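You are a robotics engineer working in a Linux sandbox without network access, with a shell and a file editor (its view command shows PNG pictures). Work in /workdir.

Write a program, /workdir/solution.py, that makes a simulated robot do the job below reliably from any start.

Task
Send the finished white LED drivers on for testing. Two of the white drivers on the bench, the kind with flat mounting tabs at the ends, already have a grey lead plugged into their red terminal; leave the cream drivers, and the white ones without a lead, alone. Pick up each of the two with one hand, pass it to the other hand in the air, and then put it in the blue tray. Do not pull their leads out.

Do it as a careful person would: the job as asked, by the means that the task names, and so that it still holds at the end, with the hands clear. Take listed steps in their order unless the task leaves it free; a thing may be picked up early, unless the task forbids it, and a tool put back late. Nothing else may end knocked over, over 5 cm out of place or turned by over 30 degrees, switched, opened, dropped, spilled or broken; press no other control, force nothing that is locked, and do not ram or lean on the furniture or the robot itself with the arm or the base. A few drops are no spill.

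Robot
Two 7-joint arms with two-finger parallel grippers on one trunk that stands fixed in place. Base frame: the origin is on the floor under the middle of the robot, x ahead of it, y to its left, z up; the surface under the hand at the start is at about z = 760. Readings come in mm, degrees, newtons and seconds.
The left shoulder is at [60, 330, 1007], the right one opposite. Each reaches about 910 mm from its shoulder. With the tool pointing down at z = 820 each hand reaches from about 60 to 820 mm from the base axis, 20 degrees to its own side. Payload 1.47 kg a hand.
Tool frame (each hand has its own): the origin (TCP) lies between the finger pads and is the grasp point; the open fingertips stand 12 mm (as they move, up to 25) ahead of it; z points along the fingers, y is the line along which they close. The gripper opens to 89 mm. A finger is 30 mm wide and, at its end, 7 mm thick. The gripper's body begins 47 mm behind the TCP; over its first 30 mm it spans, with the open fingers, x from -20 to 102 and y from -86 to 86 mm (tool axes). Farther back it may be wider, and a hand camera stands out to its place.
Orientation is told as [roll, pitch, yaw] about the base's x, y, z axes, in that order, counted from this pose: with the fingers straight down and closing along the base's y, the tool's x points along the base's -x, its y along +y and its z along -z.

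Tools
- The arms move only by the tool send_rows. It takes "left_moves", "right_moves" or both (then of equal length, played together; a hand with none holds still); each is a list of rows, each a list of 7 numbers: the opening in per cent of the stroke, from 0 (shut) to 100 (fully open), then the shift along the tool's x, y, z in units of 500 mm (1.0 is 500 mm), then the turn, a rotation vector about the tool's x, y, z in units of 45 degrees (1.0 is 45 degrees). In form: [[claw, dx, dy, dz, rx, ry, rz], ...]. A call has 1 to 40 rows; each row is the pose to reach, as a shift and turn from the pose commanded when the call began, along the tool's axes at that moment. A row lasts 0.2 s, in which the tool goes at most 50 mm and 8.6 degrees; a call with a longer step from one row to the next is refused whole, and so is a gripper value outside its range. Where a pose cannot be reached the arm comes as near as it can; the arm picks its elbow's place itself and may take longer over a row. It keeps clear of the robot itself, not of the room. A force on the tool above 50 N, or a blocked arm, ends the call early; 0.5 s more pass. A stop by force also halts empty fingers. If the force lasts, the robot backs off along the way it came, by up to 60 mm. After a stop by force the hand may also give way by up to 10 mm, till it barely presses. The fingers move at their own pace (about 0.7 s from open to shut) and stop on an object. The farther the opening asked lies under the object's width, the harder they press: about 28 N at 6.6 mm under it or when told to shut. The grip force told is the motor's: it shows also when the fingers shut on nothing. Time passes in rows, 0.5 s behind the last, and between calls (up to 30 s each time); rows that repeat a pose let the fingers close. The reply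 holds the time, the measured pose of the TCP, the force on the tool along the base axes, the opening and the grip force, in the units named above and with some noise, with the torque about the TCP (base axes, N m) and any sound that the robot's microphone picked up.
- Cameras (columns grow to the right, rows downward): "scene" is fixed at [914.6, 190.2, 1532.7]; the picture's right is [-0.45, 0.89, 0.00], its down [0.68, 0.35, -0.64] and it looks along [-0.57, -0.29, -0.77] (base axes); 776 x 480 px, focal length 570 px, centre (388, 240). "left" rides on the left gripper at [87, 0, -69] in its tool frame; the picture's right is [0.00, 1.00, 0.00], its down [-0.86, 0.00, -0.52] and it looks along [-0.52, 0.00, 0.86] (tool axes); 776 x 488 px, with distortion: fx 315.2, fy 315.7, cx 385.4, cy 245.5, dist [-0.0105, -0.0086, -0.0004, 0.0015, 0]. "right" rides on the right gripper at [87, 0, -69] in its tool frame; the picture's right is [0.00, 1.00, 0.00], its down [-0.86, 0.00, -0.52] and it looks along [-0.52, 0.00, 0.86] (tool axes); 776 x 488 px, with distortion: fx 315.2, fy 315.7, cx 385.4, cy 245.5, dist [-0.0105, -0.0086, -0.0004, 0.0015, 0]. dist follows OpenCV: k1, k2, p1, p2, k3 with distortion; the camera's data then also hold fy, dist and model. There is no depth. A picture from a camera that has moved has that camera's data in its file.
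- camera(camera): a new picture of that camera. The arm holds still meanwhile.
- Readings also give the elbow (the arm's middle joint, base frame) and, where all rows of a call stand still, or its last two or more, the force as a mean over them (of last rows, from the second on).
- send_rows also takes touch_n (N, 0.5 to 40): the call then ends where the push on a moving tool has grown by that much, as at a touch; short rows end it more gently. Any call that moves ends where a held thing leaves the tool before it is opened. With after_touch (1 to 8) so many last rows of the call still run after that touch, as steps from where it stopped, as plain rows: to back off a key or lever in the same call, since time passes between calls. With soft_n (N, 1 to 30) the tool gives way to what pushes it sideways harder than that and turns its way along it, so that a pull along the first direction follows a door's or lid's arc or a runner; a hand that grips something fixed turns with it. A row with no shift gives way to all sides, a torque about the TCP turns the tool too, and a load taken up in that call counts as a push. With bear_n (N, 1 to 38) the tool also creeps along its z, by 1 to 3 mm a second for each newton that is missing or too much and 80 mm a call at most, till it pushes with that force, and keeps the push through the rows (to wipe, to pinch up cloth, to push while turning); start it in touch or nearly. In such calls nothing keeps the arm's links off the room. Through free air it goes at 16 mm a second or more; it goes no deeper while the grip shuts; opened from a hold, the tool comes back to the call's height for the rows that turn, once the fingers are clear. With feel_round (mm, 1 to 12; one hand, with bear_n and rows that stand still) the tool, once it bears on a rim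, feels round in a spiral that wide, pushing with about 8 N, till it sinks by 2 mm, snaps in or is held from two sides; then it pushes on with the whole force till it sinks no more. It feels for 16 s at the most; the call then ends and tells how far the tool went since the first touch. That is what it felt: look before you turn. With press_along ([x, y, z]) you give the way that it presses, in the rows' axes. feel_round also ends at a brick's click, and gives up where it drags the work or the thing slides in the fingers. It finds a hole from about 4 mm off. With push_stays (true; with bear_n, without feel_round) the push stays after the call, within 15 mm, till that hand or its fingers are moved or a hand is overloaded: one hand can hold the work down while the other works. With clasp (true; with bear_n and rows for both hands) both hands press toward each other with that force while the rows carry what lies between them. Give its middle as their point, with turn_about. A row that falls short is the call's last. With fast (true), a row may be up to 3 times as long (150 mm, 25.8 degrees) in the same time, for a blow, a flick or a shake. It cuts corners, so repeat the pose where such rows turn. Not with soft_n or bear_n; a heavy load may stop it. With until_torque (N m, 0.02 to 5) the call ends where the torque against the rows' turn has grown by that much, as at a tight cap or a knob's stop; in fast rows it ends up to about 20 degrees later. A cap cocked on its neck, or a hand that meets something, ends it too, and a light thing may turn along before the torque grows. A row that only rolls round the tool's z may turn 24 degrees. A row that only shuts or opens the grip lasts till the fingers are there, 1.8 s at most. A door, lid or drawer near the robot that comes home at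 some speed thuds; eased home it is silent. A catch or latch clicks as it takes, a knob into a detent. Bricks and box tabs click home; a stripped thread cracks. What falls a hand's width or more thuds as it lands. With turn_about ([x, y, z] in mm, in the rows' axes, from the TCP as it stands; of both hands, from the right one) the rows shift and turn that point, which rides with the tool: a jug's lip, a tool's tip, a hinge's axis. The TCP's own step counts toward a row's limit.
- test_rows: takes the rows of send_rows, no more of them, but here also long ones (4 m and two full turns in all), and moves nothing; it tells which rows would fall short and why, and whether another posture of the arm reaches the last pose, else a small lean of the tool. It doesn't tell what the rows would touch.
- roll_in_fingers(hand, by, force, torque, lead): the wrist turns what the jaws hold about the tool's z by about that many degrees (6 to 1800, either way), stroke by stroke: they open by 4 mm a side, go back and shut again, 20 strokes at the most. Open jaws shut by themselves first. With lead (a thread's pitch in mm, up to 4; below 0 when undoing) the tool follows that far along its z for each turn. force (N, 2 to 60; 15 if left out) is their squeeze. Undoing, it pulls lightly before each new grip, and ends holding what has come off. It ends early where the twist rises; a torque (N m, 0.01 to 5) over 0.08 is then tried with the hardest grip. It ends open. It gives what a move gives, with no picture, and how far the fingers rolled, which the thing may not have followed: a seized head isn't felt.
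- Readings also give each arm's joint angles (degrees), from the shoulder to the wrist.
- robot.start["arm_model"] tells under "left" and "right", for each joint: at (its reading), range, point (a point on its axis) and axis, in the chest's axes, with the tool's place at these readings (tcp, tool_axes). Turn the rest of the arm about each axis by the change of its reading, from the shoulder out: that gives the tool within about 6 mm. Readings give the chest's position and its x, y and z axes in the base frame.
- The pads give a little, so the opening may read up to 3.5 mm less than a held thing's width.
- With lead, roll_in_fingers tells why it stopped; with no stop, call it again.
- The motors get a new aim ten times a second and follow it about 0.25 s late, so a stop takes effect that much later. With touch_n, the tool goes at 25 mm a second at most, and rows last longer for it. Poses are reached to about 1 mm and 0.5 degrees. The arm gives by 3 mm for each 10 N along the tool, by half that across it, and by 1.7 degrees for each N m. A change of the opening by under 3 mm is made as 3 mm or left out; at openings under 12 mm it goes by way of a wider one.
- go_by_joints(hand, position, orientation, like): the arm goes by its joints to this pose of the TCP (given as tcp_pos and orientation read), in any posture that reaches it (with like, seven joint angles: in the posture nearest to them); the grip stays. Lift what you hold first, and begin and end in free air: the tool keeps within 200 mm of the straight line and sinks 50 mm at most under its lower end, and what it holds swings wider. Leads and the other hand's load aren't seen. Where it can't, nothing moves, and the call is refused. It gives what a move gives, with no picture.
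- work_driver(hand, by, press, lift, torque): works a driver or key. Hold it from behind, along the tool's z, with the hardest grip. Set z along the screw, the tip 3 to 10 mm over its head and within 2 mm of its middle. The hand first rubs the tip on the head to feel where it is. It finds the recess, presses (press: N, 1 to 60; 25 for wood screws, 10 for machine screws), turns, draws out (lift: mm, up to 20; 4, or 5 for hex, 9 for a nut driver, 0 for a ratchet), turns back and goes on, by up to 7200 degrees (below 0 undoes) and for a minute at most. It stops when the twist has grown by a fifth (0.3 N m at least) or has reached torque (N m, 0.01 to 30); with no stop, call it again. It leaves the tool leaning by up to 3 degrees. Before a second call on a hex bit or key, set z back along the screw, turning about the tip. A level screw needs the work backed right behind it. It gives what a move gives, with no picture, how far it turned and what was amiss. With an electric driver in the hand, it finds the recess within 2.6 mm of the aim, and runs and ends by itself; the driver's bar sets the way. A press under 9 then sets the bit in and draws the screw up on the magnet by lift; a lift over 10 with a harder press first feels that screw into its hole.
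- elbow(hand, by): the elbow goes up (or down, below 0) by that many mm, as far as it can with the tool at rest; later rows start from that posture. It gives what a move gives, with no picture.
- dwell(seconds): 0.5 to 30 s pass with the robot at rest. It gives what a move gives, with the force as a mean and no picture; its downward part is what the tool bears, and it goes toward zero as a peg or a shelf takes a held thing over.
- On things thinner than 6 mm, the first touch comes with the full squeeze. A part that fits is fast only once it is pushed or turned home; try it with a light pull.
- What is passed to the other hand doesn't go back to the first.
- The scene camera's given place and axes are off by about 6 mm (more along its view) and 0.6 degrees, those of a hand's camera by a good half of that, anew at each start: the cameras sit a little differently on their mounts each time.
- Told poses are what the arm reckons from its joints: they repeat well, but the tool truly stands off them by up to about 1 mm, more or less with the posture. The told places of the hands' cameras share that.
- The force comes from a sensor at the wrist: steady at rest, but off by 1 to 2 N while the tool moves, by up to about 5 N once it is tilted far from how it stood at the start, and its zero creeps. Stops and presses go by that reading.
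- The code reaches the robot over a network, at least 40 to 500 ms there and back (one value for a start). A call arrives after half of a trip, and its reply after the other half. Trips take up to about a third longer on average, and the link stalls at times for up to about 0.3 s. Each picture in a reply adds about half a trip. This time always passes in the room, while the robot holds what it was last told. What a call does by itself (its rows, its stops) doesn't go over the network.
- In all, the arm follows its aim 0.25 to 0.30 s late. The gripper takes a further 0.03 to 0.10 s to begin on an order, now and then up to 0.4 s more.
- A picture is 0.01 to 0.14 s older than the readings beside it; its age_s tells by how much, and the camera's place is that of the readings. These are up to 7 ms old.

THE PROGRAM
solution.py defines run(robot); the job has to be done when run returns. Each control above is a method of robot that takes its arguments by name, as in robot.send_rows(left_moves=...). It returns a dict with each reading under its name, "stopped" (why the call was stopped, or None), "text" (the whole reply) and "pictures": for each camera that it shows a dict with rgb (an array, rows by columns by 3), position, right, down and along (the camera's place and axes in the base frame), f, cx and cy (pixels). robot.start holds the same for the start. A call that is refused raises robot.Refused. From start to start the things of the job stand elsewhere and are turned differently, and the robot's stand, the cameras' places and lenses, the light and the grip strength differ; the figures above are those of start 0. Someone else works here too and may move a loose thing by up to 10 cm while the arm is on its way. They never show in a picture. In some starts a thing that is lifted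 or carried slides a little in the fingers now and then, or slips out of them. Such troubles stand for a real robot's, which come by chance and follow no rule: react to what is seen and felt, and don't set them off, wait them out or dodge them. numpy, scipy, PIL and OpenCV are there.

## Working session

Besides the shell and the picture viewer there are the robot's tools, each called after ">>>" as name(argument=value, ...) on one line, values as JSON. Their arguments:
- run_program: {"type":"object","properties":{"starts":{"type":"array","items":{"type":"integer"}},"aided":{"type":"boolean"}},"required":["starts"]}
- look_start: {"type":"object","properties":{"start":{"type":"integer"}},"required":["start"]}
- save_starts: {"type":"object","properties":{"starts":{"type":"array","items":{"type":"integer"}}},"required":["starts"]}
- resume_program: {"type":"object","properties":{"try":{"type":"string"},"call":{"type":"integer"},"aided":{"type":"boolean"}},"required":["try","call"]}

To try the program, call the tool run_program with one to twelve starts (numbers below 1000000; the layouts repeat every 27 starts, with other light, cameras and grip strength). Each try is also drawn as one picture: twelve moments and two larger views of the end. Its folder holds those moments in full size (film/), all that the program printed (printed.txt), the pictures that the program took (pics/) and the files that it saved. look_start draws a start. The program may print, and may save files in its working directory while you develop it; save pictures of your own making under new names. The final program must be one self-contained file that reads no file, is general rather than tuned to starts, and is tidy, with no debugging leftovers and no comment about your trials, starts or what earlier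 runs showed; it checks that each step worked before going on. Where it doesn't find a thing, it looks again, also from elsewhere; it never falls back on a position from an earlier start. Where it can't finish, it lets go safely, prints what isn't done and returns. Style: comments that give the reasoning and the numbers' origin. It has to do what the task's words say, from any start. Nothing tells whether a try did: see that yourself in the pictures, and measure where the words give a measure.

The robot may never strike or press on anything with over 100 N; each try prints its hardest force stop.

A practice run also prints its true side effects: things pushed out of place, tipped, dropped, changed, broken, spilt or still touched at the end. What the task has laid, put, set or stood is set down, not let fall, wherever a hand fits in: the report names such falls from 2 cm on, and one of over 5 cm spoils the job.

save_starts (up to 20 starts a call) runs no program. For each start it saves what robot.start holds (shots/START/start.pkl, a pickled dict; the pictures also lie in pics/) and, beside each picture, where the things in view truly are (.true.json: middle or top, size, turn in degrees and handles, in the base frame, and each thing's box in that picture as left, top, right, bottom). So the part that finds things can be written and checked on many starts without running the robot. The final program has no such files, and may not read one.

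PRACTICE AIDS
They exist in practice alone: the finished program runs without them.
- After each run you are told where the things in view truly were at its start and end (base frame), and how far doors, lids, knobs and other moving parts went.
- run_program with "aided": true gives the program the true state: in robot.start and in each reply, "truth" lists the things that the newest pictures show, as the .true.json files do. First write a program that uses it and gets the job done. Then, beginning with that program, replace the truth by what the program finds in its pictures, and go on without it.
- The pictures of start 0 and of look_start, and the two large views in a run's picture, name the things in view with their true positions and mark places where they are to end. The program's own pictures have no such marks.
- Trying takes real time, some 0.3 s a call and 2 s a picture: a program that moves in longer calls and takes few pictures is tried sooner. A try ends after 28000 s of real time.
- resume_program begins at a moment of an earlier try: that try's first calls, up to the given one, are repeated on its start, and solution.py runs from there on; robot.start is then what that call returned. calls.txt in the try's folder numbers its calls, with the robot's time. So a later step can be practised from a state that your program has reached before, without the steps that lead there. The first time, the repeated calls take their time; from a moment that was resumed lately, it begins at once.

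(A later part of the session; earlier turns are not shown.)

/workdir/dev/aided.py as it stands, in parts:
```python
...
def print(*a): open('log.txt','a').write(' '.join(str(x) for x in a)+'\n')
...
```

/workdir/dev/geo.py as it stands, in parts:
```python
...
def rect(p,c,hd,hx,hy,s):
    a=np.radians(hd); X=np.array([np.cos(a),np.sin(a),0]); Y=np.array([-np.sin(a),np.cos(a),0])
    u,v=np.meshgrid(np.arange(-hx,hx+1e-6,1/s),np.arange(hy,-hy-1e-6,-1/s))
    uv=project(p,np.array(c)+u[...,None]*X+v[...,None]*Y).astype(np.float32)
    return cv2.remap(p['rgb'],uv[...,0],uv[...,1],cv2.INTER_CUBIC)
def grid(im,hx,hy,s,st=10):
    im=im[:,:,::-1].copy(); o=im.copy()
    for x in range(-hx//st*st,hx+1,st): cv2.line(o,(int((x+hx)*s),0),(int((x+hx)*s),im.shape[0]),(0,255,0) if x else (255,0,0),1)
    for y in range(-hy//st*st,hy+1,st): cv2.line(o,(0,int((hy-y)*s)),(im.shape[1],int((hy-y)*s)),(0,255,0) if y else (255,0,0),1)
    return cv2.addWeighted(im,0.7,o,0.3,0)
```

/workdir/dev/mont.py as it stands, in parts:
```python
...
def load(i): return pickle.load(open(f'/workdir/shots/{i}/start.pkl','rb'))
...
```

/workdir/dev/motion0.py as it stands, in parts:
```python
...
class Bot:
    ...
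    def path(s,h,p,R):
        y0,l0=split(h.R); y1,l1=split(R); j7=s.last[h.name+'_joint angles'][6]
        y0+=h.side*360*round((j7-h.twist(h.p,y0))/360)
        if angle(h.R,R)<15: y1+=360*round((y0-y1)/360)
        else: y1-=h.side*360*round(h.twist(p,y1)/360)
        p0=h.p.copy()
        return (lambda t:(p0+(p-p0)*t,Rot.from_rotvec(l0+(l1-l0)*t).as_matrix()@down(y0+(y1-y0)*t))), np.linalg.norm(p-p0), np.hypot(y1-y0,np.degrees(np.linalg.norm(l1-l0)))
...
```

```bash
cd /workdir; cat dev/aided.py; cat dev/geo.py dev/mont.py; cat runs/009_start7/log.txt | head -150
```

```text
class Lost(Exception): pass
SQ=35
def print(*a): open('log.txt','a').write(' '.join(str(x) for x in a)+'\n')
def run(robot):
    b=Bot(robot)
    def drv(r): return [t for t in r['truth'] if t['name']=='wired flanged led driver']
    def near(r,p): return min(drv(r),key=lambda t:np.linalg.norm(np.array(t['centre'])-p))
    def shot(tag,h):
        r=robot.camera(camera=h)
        pickle.dump(dict(r,state={k:v for k,v in b.last.items() if k!='pictures'}),open(f'{b.n:02d}_{tag}.pkl','wb')); b.n+=1
        return r
    def log(tag,h,pic=False):
        r=shot(tag,h) if pic else b.last
        p,R=b.pose(h)
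        if drv(r):
            t=near(r,p); print(b.last['time'],tag,h[0],np.round(R.T@(np.array(t['centre'])-p)).astype(int),t['centre'],t['yaw'],t['tilt'],'w',b.last[h+'_gripper_width'])
        if b.last[h+'_gripper_width']<33: raise Lost
        return r
    ds=sorted(drv(robot.camera(camera='left')),key=lambda t:t['centre'][1])
    def job(k,t):
        c=np.array(t['centre']); hd=(t['yaw']-90)%360
        b.move(left=([c[0],c[1],930],down(hd),100))
        for z in (900,815):
            r=log('above','left',True); t=near(r,c)
            if np.linalg.norm(np.array(t['centre'])-c)>3: print('MOVED',c,t)
            c=np.array(t['centre']); hd=(t['yaw']-90)%360
            X=np.array([np.cos(np.radians(hd)),np.sin(np.radians(hd)),0]); g=c+11*X; R=down(hd)
            b.move(left=([g[0],g[1],z],R,50))
        for i in range(3):
            if not b.move(left=([g[0],g[1],785],R),touch_n=3) or b.h['left'].p[2]<787: break
            b.move(left=(b.h['left'].p+[0,0,2.5],None)); b.move(left=(None,None,SQ),hold=2); log('shallow','left')
            g=g+9*X+5*np.cross(UP,X); b.move(left=([g[0],g[1],b.h['left'].p[2]+1],R),step=5); b.move(left=(None,None,50),hold=2)
        log('down','left')
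        b.move(left=(None,None,SQ),hold=2); log('shut','left',True)
        b.move(left=([g[0],g[1],860],R)); log('up','left')
        b.move(left=([g[0],g[1],980],R)); log('up','left')
        H=np.array([520,-20,980.])
        RL=frame([1,0,0],[0,-1,0]); RR=frame([1,0,0],[0,1,0])
        b.move(right=([480,-250,1000],down(-180),62)); log('wait','left')
        b.move(left=(H+[0,60,0],down(180))); log('carry','left')
        b.move(left=(H,RL),right=(H+[33,-110,0],RR,62)); log('show','left',True); r=log('show','right',True)
        t=near(r,H); c=np.array(t['centre'])
        T=np.array([H[0]+33,c[1]-15,H[2]])
        b.move(right=(T,RR),step=12); log('in','left')
        b.move(right=(T,RR,SQ),hold=2); log('both','right')
        b.move(left=(H,RL,60),hold=2); log('given','right')
        b.move(left=(H+[0,100,0],RL)); log('free','right',True)
        b.move(left=(H+[-30,200,30],down(180)),right=(T+[0,-100,0],down(-180))); r=log('turned','right',True)
        tray=[t for r_ in (robot.start,r) for t in r_['truth'] if t['name']=='tray wired']
        if not tray: tray=[t for t in robot.camera(camera='scene')['truth'] if t['name']=='tray wired']
        tray=tray[-1]
        for z in (900,880,830):
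            tc=np.array(tray['top']); a=tray['yaw']%180+180*k
            U=np.array([np.cos(np.radians(a)),np.sin(np.radians(a)),0]); V=np.cross(UP,U)
            R=frame(np.cross(U,-UP),-UP); P=tc-45*U+(22-8)*R[:,0]
            b.move(right=([P[0],P[1],z],R)); r=log('over','right',True)
            n=[t for t in r['truth'] if t['name']=='tray wired']
            if n and np.linalg.norm(np.array(n[0]['top'])-tc)>3: print('TRAY MOVED',tray,n[0]); tray=n[0]
        b.move(right=([P[0],P[1],802],R)); log('low','right')
        b.move(right=([P[0],P[1],780],R),touch_n=2.5); log('set','right')
        b.move(right=(None,None,52),hold=2)
        b.move(right=([P[0],P[1],900],R)); log('end','right',True)
    for k,t in enumerate(ds):
      for i in range(3):
        try: job(k,t); break
        except Lost:
            h='left' if b.last['left_gripper_width']<33 else 'right'; p=b.h[h].p.copy()
            b.move(left=(b.h['left'].p+[0,60,20],None,100),right=(b.h['right'].p+[0,-60,20],None,100))
            b.move(left=([450,150,1020],down(0)),right=([450,-200,1020],down(0)))
            ts=drv(shot('lost','left'))+drv(shot('lost','right'))+drv(shot('lost','scene'))
            print('LOST',h,p,ts)
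            other=np.array(ds[1]['centre']) if k==0 else None
            ts=[u for u in ts if other is None or np.linalg.norm(np.array(u['centre'])-other)>10]
            t=min(ts,key=lambda u:np.linalg.norm(np.array(u['centre'])-p))
            if h=='right': return
import numpy as np, cv2, pickle
def project(p,P):
    d=np.asarray(P,float)-p['position']; z=d@p['along']; x=d@p['right']/z; y=d@p['down']/z
    if 'dist' in p:
        k1,k2,p1,p2,k3=p['dist']; r2=x*x+y*y; g=1+k1*r2+k2*r2**2+k3*r2**3
        x,y=x*g+2*p1*x*y+p2*(r2+2*x*x), y*g+p1*(r2+2*y*y)+2*p2*x*y
    return np.stack([p['f']*x+p['cx'],p.get('fy',p['f'])*y+p['cy']],-1)
def rect(p,c,hd,hx,hy,s):
    a=np.radians(hd); X=np.array([np.cos(a),np.sin(a),0]); Y=np.array([-np.sin(a),np.cos(a),0])
    u,v=np.meshgrid(np.arange(-hx,hx+1e-6,1/s),np.arange(hy,-hy-1e-6,-1/s))
    uv=project(p,np.array(c)+u[...,None]*X+v[...,None]*Y).astype(np.float32)
    return cv2.remap(p['rgb'],uv[...,0],uv[...,1],cv2.INTER_CUBIC)
def grid(im,hx,hy,s,st=10):
    im=im[:,:,::-1].copy(); o=im.copy()
    for x in range(-hx//st*st,hx+1,st): cv2.line(o,(int((x+hx)*s),0),(int((x+hx)*s),im.shape[0]),(0,255,0) if x else (255,0,0),1)
    for y in range(-hy//st*st,hy+1,st): cv2.line(o,(0,int((hy-y)*s)),(im.shape[1],int((hy-y)*s)),(0,255,0) if y else (255,0,0),1)
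    return cv2.addWeighted(im,0.7,o,0.3,0)
import pickle, numpy as np, cv2, sys
def load(i): return pickle.load(open(f'/workdir/shots/{i}/start.pkl','rb'))
if __name__=='__main__':
  for cam in ['scene','left','right']:
    for g in range(0,27,6):
        ims=[]
        for i in range(g,min(g+6,27)):
            im=load(i)['pictures'][cam]['rgb'][:,:,::-1].copy()
            cv2.putText(im,str(i),(5,25),0,0.9,(0,0,255),2); ims.append(im)
        while len(ims)<6: ims.append(ims[0]*0)
        cv2.imwrite(f'/workdir/dev/m_{cam}_{g}.jpg',np.vstack([np.hstack(ims[k:k+2]) for k in (0,2,4)]),[1,92])
4.5 above l [  0   0 160] [555.0, 127.0, 770.0] -137.0 90 w 88.8
5.6 above l [ 12   0 130] [555.0, 127.0, 770.0] -137.0 90 w 44.7
  mv left [ 0.2 -0.2  5.6] 0.2 [-1.2, 27.1, 24.3, 115.0, -16.7, 41.1, -13.7]
  STOP 9.0 stopped in row 2 (left hand): the force on the tool changed by as much as was asked; the commanded pose now li
11.4 shallow l [11  0 23] [555.0, 127.0, 770.0] -137.0 90 w 35.7
15.3 down l [10  0 15] [544.0, 131.0, 770.0] -137.0 90 w 44.7
16.7 shut l [10  0 15] [544.0, 131.0, 770.0] -137.0 90 w 35.7
18.2 up l [11 -1 15] [545.0, 131.0, 845.0] -137.0 90 w 35.7
19.8 up l [11  0 15] [545.0, 131.0, 965.0] -137.0 90 w 35.7
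26.0 wait l [11  0 16] [545.0, 131.0, 964.0] -137.0 90 w 35.7
28.2 carry l [10  0 19] [530.0, 40.0, 961.0] -90.0 88 w 35.7
31.4 show l [ 9  1 22] [529.0, -42.0, 981.0] 126.0 90 w 35.7
31.4 show r [-25  -1  87] [529.0, -43.0, 981.0] 127.0 90 w 54.8
33.5 in l [ 9  0 22] [529.0, -42.0, 980.0] 137.0 90 w 35.7
35.1 both r [-24   1  16] [529.0, -42.0, 980.0] 135.0 90 w 36.3
36.5 given r [-24   0  15] [529.0, -43.0, 980.0] 136.0 90 w 36.3
37.9 free r [-24   0  16] [529.0, -42.0, 980.0] 135.0 90 w 36.3
41.2 turned r [-24   1  16] [529.0, -159.0, 964.0] 90.0 92 w 36.3
46.3 over r [-23   0  17] [610.0, -335.0, 882.0] -64.0 95 w 36.3
47.4 over r [-23   0  17] [611.0, -335.0, 863.0] -64.0 95 w 36.3
48.7 over r [-23   0  17] [611.0, -335.0, 812.0] -64.0 95 w 36.3
49.8 low r [-23   0  18] [611.0, -334.0, 784.0] -64.0 95 w 36.3
  mv right [ 0.5  0.1 13.8] 0.2 [151.3, -28.7, -151.1, 113.3, -19.8, 42.9, 166.2]
  STOP 51.1 stopped in row 1 (right hand): the force on the tool changed by as much as was asked; the commanded pose now l
51.1 set r [-23   1  17] [611.0, -334.0, 777.0] -64.0 94 w 36.3
54.4 end r [-23  -1 126] [611.0, -335.0, 774.0] -63.0 90 w 46.8
58.7 above l [  0   0 160] [632.0, 222.0, 770.0] 147.0 90 w 88.8
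60.4 above l [ 11  -1 130] [632.0, 222.0, 770.0] 147.0 90 w 44.1
63.8 down l [11 -1 14] [632.0, 222.0, 770.0] 147.0 90 w 44.1
65.2 shut l [11  0 14] [631.0, 222.0, 770.0] 147.0 90 w 36.8
  STOP 66.7 stopped in row 4 (left hand): the held thing left the tool; the commanded pose is now the measured one
66.7 up l [14  0 90] [631.0, 220.0, 770.0] 147.0 90 w 31.3
LOST left [638.  231.4 859.6] [{'name': 'wired flanged led driver', 'centre': [611.0, -335.0, 774.0], 'size': [37.0, 21.0, 80.0], 'yaw': -63.0, 'tilt': 90, 'foot_top_z': [764.0, 785.0]}, {'name': 'wired flanged led driver', 'centre': [631.0, 220.0, 770.0], 'size': [37.0, 21.0, 80.0], 'yaw': 147.0, 'tilt': 90, 'foot_top_z': [760.0, 781.0]}, {'name': 'wired flanged led driver', 'centre': [611.0, -335.0, 774.0], 'size': [37.0, 21.0, 80.0], 'yaw': -63.0, 'tilt': 90, 'foot_top_z': [764.0, 785.0]}, {'name': 'wired flanged led driver', 'centre': [631.0, 220.0, 770.0], 'size': [37.0, 21.0, 80.0], 'yaw': 147.0, 'tilt': 90, 'foot_top_z': [760.0, 781.0]}, {'name': 'wired flanged led driver', 'centre': [611.0, -335.0, 774.0], 'size': [37.0, 21.0, 80.0], 'yaw': -63.0, 'tilt': 90, 'foot_top_z': [764.0, 785.0]}, {'name': 'wired flanged led driver', 'centre': [631.0, 220.0, 770.0], 'size': [37.0, 21.0, 80.0], 'yaw': 147.0, 'tilt': 90, 'foot_top_z': [760.0, 781.0]}]
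81.7 above l [  0  -1 160] [631.0, 220.0, 770.0] 147.0 90 w 88.8
82.8 above l [ 11   0 130] [631.0, 220.0, 770.0] 147.0 90 w 44.3
86.2 down l [11  0 15] [631.0, 220.0, 770.0] 147.0 90 w 44.3
88.2 shut l [10  0 16] [632.0, 220.0, 770.0] 147.0 90 w 35.7
89.7 up l [10  0 16] [632.0, 220.0, 844.0] 147.0 90 w 35.7
91.3 up l [10  0 16] [632.0, 221.0, 965.0] 147.0 90 w 35.7
97.4 wait l [11 -1 15] [632.0, 220.0, 965.0] 147.0 90 w 35.7
101.6 carry l [10  0 16] [531.0, 40.0, 965.0] -90.0 90 w 35.7
104.8 show l [10 -1 16] [531.0, -36.0, 980.0] 175.0 90 w 35.7
104.8 show r [-20   0  95] [531.0, -36.0, 980.0] -179.0 90 w 54.8
107.2 in l [10  0 15] [531.0, -35.0, 980.0] -151.0 90 w 35.7
109.5 both r [-20   0  16] [531.0, -36.0, 980.0] -148.0 90 w 36.8
110.9 given r [-20   0  17] [531.0, -35.0, 980.0] -153.0 90 w 36.8
112.3 free r [-20   0  16] [531.0, -35.0, 980.0] -150.0 90 w 36.8
115.6 turned r [-20  -1  16] [532.0, -151.0, 964.0] 90.0 90 w 36.8
117.3 over r [-20   0  15] [557.0, -261.0, 884.0] 116.0 90 w 36.8
118.3 over r [-20   0  16] [557.0, -260.0, 863.0] 116.0 90 w 36.8
119.6 over r [-20   0  16] [557.0, -260.0, 813.0] 116.0 90 w 36.8
120.7 low r [-19   0  15] [557.0, -260.0, 786.0] 116.0 90 w 36.8
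  mv right [-0.9 -0.8 10.2] 0.3 [148.9, -31.9, -137.6, 115.2, -31.0, 44.2, 3.6]
  STOP 122.1 stopped in row 1 (right hand): the force on the tool changed by as much as was asked; the commanded pose now l
122.1 set r [-20   0  16] [557.0, -261.0, 774.0] 116.0 90 w 36.8
125.1 end r [-22   2 126] [557.0, -261.0, 774.0] 116.0 90 w 46.8
```

View /workdir/dev/m_left_0.jpg

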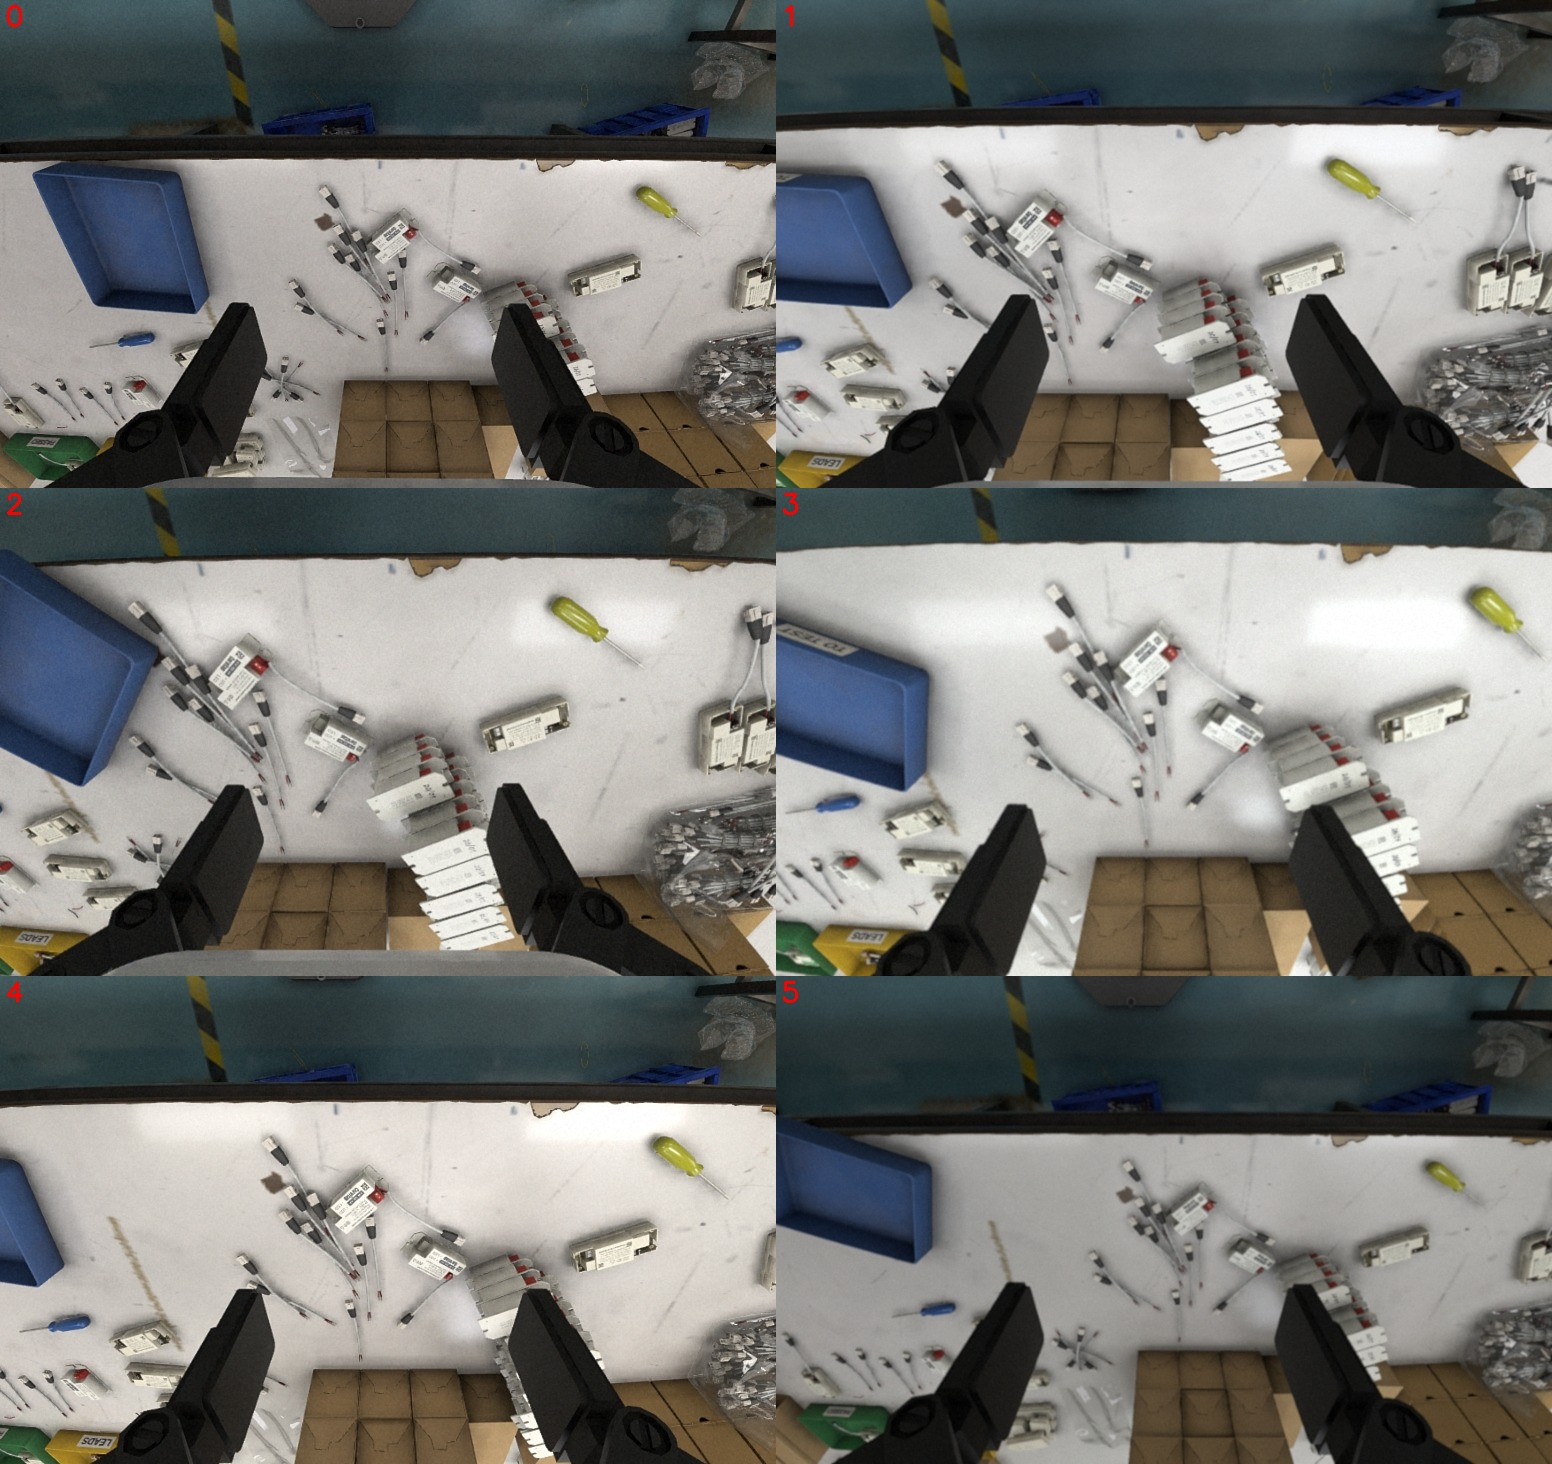

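```bash
cd /workdir; ls runs/007_start3 runs/009_start7 runs/009_start12; python3 -c "
import json
print(json.dumps(json.load(open('shots/0/pics/000_scene.true.json')))[:3000])"; nproc; free -g
```

```text
runs/007_start3:
00_above.pkl
01_above.pkl
02_above.pkl
03_shut.pkl
04_show.pkl
05_show.pkl
06_free.pkl
07_turned.pkl
08_over.pkl
09_over.pkl
10_end.pkl
11_above.pkl
12_above.pkl
13_above.pkl
14_shut.pkl
15_show.pkl
16_show.pkl
17_free.pkl
18_turned.pkl
19_over.pkl
20_over.pkl
21_end.pkl
calls.txt
film
film.png
pics
printed.txt
solution.py

runs/009_start12:
00_above.pkl
01_above.pkl
02_shut.pkl
03_show.pkl
04_show.pkl
05_free.pkl
06_turned.pkl
07_over.pkl
08_lost.pkl
09_lost.pkl
10_lost.pkl
calls.txt
film
film.png
log.txt
pics
printed.txt
solution.py

runs/009_start7:
00_above.pkl
01_above.pkl
02_shut.pkl
03_show.pkl
04_show.pkl
05_free.pkl
06_turned.pkl
07_over.pkl
08_over.pkl
09_over.pkl
10_end.pkl
11_above.pkl
12_above.pkl
13_shut.pkl
14_lost.pkl
15_lost.pkl
16_lost.pkl
17_above.pkl
18_above.pkl
19_shut.pkl
20_show.pkl
21_show.pkl
22_free.pkl
23_turned.pkl
24_over.pkl
25_over.pkl
26_over.pkl
27_end.pkl
calls.txt
film
film.png
log.txt
pics
printed.txt
solution.py
{"time_s": 0.0, "things": [{"name": "wired flanged led driver", "centre": [505.0, 77.0, 770.0], "size": [37.0, 21.0, 80.0], "yaw": -137.0, "tilt": 90, "foot_top_z": [760.0, 781.0], "box": [419, 340, 473, 380]}, {"name": "tray wired", "top": [508.0, -264.0, 763.0], "size": [188.0, 138.0], "yaw": -5.0}, {"name": "wired flanged led driver", "centre": [582.0, 172.0, 770.0], "size": [37.0, 21.0, 80.0], "yaw": 147.0, "tilt": 90, "foot_top_z": [760.0, 781.0], "box": [460, 408, 517, 467]}, {"name": "TO TEST tray", "centre": [508.0, -264.0, 780.0], "size": [200.0, 150.0, 40.0], "yaw": -5.0, "tilt": 0, "foot_top_z":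 [760.0, 800.0], "box": [173, 211, 325, 344]}, {"name": "terminal release button", "centre": [493.0, 103.0, 775.0], "moves": "slides", "axis": [0.0, 0.0, -1.0], "now": -0.0, "shut_open": [0.0, 2.0]}, {"name": "lead plug", "centre": [451.0, 1.0, 764.0], "moves": "turns", "axis": [0.39, -0.92, 0.0], "pivot": [483.0, 18.0, 763.0], "now": -0.7, "shut_open": [0.0, 75.0], "box": [410, 303, 418, 334]}, {"name": "output lead", "centre": [502.0, 116.0, 772.0], "size": [38.0, 9.0, 16.0], "yaw": -137.0, "tilt": 90, "foot_top_z": [767.0, 777.0], "box": [468, 358, 480, 377]}, {"name": "lead plug", "centre": [512.0, 36.0, 769.0], "moves": "turns", "axis": [0.32, -0.79, 0.52], "pivot": [545.0, 49.0, 769.0], "now": -1.4, "shut_open": [0.0, 75.0], "box": [414, 341, 423, 374]}, {"name": "lead cable", "centre": [498.0, 24.0, 762.0], "moves": "turns", "axis": [0.35, -0.94, 0.0], "pivot": [514.0, 30.0, 762.0], "now": -0.6, "shut_open": [0.0, 75.0], "box": [413, 334, 417, 353]}, {"name": "lead plug", "centre": [503.0, 14.0, 766.0], "moves": "turns", "axis": [0.49, -0.87, 0.0], "pivot": [534.0, 32.0, 766.0], "now": -0.2, "shut_open": [0.0, 75.0], "box": [403, 332, 411, 364]}, {"name": "lead cable", "centre": [522.0, 145.0, 772.0], "moves": "turns", "axis": [-0.76, 0.65, 0.0], "pivot": [512.0, 131.0, 774.0], "now": 1.6, "shut_open": [0.0, 75.0], "box": [478, 376, 492, 398]}, {"name": "lead plug", "centre": [532.0, 5.0, 768.0], "moves": "turns", "axis": [0.65, -0.73, -0.21], "pivot": [560.0, 27.0, 769.0], "now": -0.5, "shut_open": [0.0, 75.0], "box": [388, 344, 400, 376]}, {"name": "output lead", "centre": [536.0, 38.0, 762.0], "size": [5.0, 4.0, 50.0], "yaw": -68.0, "tilt": 89, "foot_top_z": [760.0, 764.0], "box": [411, 353, 415, 383]}, {"name": "lead plug", "centre": [542.0, 94.0, 764.0], "moves":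 "turns", "axis": [0.09, -1.0, 0.0], "pivot": [578.0, 98.0, 763.0], "now": -0.9, "shut_open": [0.0, 75.0], "box": [438, 374, 454, 409]}, {"name": "lead cable", "centre": [549.0, 40.0, 765.0], "moves": "turns", "axis": [0.49, -0.87, 0.0], "pivot": [564.0, 48.0, 764.0], "now": -0.2, "shut_open": [0.0, 75.0], "box": [408, 364, 412, 386]}, {"name": "lead plug", "centre": [549.0, 26.0, 764.0], "moves": "turns", "axis": [0.44, -0.9, 0.0], "pivot": [581.0, 42.0, 763.0], "now": 0.0, "shut_open": [0.0, 75.0], "box": [398, 359, 405, 394]}]}
2
               total        used        free      shared  buff/cache   available
Mem:               3           0           3           0           0           3
Swap:              0           0           0
```

```bash
cd /workdir; cat > dev/show.py <<'E'
import sys,pickle,cv2,numpy as np,os
def mont(files,out='/workdir/dev/t.jpg',cols=2,sc=1):
    ims=[]
    for f in files:
        r=pickle.load(open(f,'rb'))
        for k,p in r['pictures'].items():
            im=p['rgb'][:,:,::-1].copy(); im=cv2.copyMakeBorder(im,0,488-im.shape[0],0,0,0)
            cv2.putText(im,os.path.basename(os.path.dirname(f))+'/'+os.path.basename(f)[:-4]+' '+k,(5,20),0,0.6,(0,0,255),2); ims.append(im)
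    while len(ims)%cols: ims.append(ims[0]*0)
    m=np.vstack([np.hstack(ims[k:k+cols]) for k in range(0,len(ims),cols)])
    cv2.imwrite(out,cv2.resize(m,None,fx=sc,fy=sc,interpolation=cv2.INTER_AREA),[1,90])
if __name__=='__main__': mont(sys.argv[1:])
E
python3 dev/show.py runs/009_start7/{00_above,01_above,02_shut,03_show,04_show,05_free,06_turned,26_over}.pkl
```

```text
(no output)
```

View /workdir/dev/t.jpg

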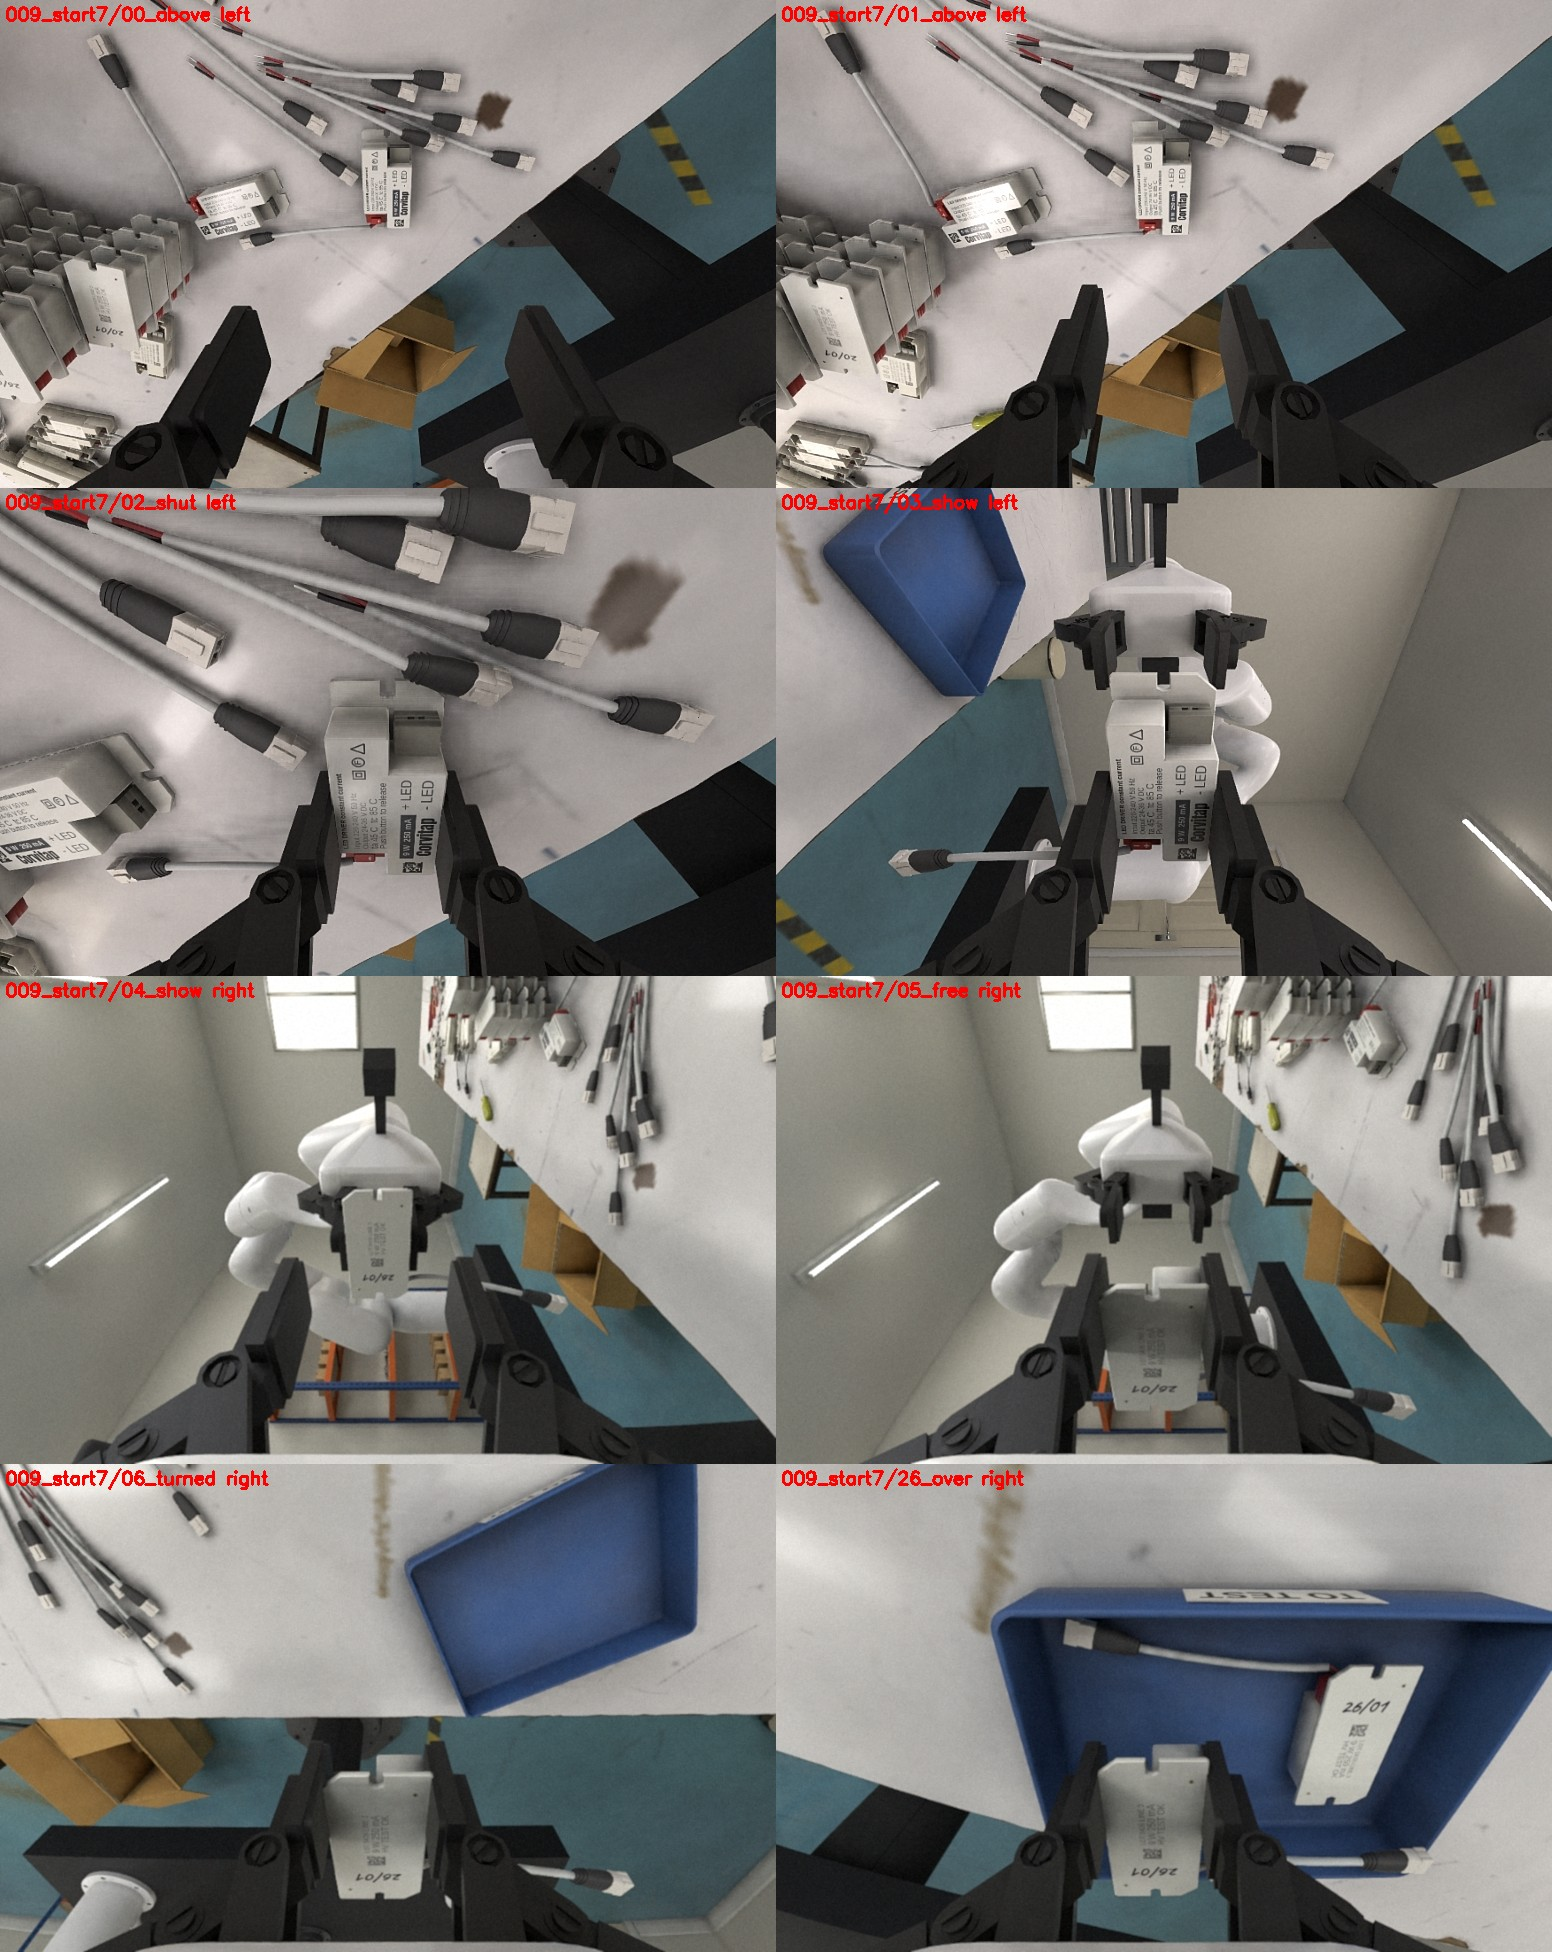

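```bash
cd /workdir; cat > dev/tex.py <<'E'
import sys; sys.path.insert(0,'/workdir/dev')
from geo import *; import glob
S=8
def stack(files,z,which):
    out=[]
    for f in files:
        r=pickle.load(open(f,'rb')); p=list(r['pictures'].values())[0]
        ds=[t for t in r['truth'] if t['name']=='wired flanged led driver']
        tcp=np.array(r['state'][which+'_tcp_pos'])
        t=min(ds,key=lambda t:np.linalg.norm(np.array(t['centre'])-tcp))
        c=np.array(t['centre']); c[2]=t['foot_top_z'][1]
        out.append(rect(p,c,t['yaw']-90,52,30,S))
    return out
if __name__=='__main__':
    a=stack(sorted(glob.glob('runs/007_start*/0[2]_above.pkl'))[:6]+sorted(glob.glob('runs/007_start*/1[23]_above.pkl'))[:6],781,'left')
    b=stack(sorted(glob.glob('runs/007_start*/*_end.pkl'))[:12],785,'right')
    ims=[cv2.resize(i,None,fx=.5,fy=.5,interpolation=cv2.INTER_AREA)[:,:,::-1] for i in a+b]
    cv2.imwrite('dev/t.jpg',np.vstack([np.hstack(ims[k:k+4]) for k in range(0,24,4)]),[1,92])
E
python3 dev/tex.py
```

```text
(no output)
```

View /workdir/dev/t.jpg

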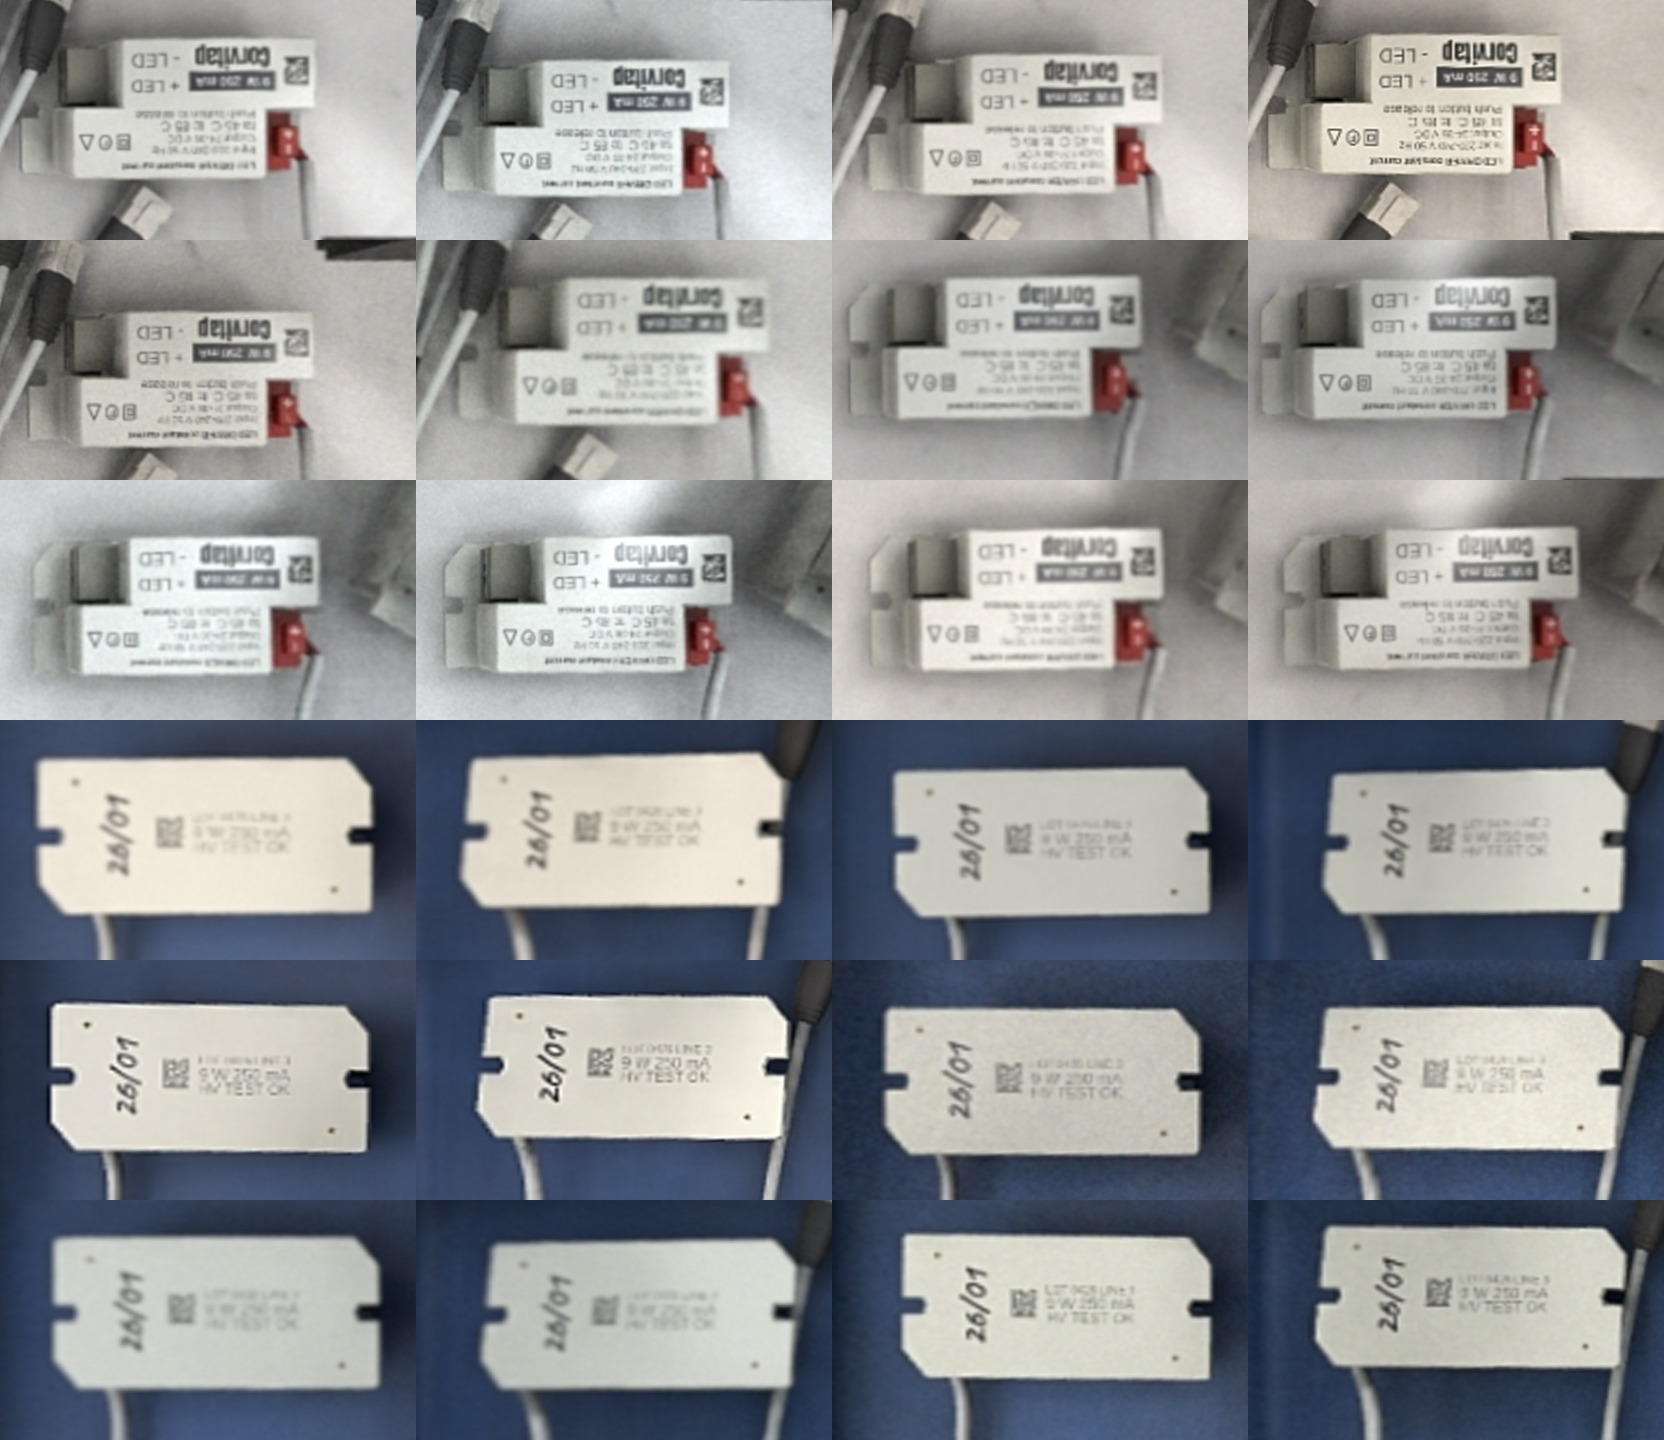

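```bash
cd /workdir; cat > dev/tex2.py <<'E'
import sys; sys.path.insert(0,'/workdir/dev')
from tex import *
def avg(ims,box,refi):
    g=[cv2.cvtColor(i,cv2.COLOR_RGB2GRAY).astype(np.float32) for i in ims]
    ref=g[refi]; x0,x1,y0,y1=box; T=ref[y0:y1,x0:x1]; Hs=[]
    for a in g:
        m=cv2.matchTemplate(a,T,cv2.TM_CCOEFF_NORMED); _,_,_,(x,y)=cv2.minMaxLoc(m)
        H=np.array([[1,0,x],[0,1,y],[0,0,1]],np.float32)
        cc,H=cv2.findTransformECC(cv2.GaussianBlur(T,(0,0),3),cv2.GaussianBlur(a,(0,0),3),H,cv2.MOTION_HOMOGRAPHY,(3,200,1e-6),None,1)
        Hs.append(H@np.array([[1,0,-x0],[0,1,-y0],[0,0,1.]]))
    c=np.array([[x0,y0],[x1,y0],[x1,y1],[x0,y1]],np.float32)
    cs=np.array([cv2.perspectiveTransform(c[None],H)[0] for H in Hs]); M=cv2.getPerspectiveTransform(cs.mean(0).astype(np.float32),c)
    print('sd mm',cs.std(0).mean(0)/S)
    o=[cv2.warpPerspective(i,H@M,i.shape[1::-1],flags=cv2.INTER_CUBIC|cv2.WARP_INVERSE_MAP,borderMode=1).astype(np.float32) for i,H in zip(ims,Hs)]
    return np.mean([i/np.percentile(i[y0:y1,x0:x1].reshape(-1,3),85,axis=0) for i in o],0)
fs=[f for f in sorted(glob.glob('runs/00[789]_start*/*_above.pkl')) if 760<pickle.load(open(f,'rb'))['state']['left_tcp_pos'][2]<905 ]
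fs=[f for f in fs if 'start7' not in f and 'start12' not in f]
print(len(fs))
a=stack(fs,781,'left'); A=avg(a,(int(36*S),int(68*S),int(14*S),int(44*S)),3)
b=stack([f for f in sorted(glob.glob('runs/00[78]_start*/*_end.pkl')) if 'start7' not in f and 'start12' not in f],785,'right'); B=avg(b,(int(10*S),int(94*S),int(8*S),int(52*S)),4)
np.savez('dev/tex.npz',A=A,B=B)
o=[]
for X in (A,B):
    im=cv2.resize(np.clip(X*225,0,255).astype(np.uint8),None,fx=2,fy=2,interpolation=cv2.INTER_CUBIC); g=grid(im,52,30,16,5)
    for x in range(-50,51,10): cv2.putText(g,str(x),(int((x+52)*16)-10,20),0,.6,(0,0,255),2)
    for y in range(-25,26,5): cv2.putText(g,str(y),(2,int((30-y)*16)+5),0,.6,(0,0,255),2)
    o.append(g[60:-60] if X is B else g[:-100])
cv2.imwrite('dev/t.jpg',np.vstack(o),[1,90])
E
python3 dev/tex2.py
```

```text
44
sd mm [2.554917  2.5198822]
sd mm [2.2083273 2.4517581]
```

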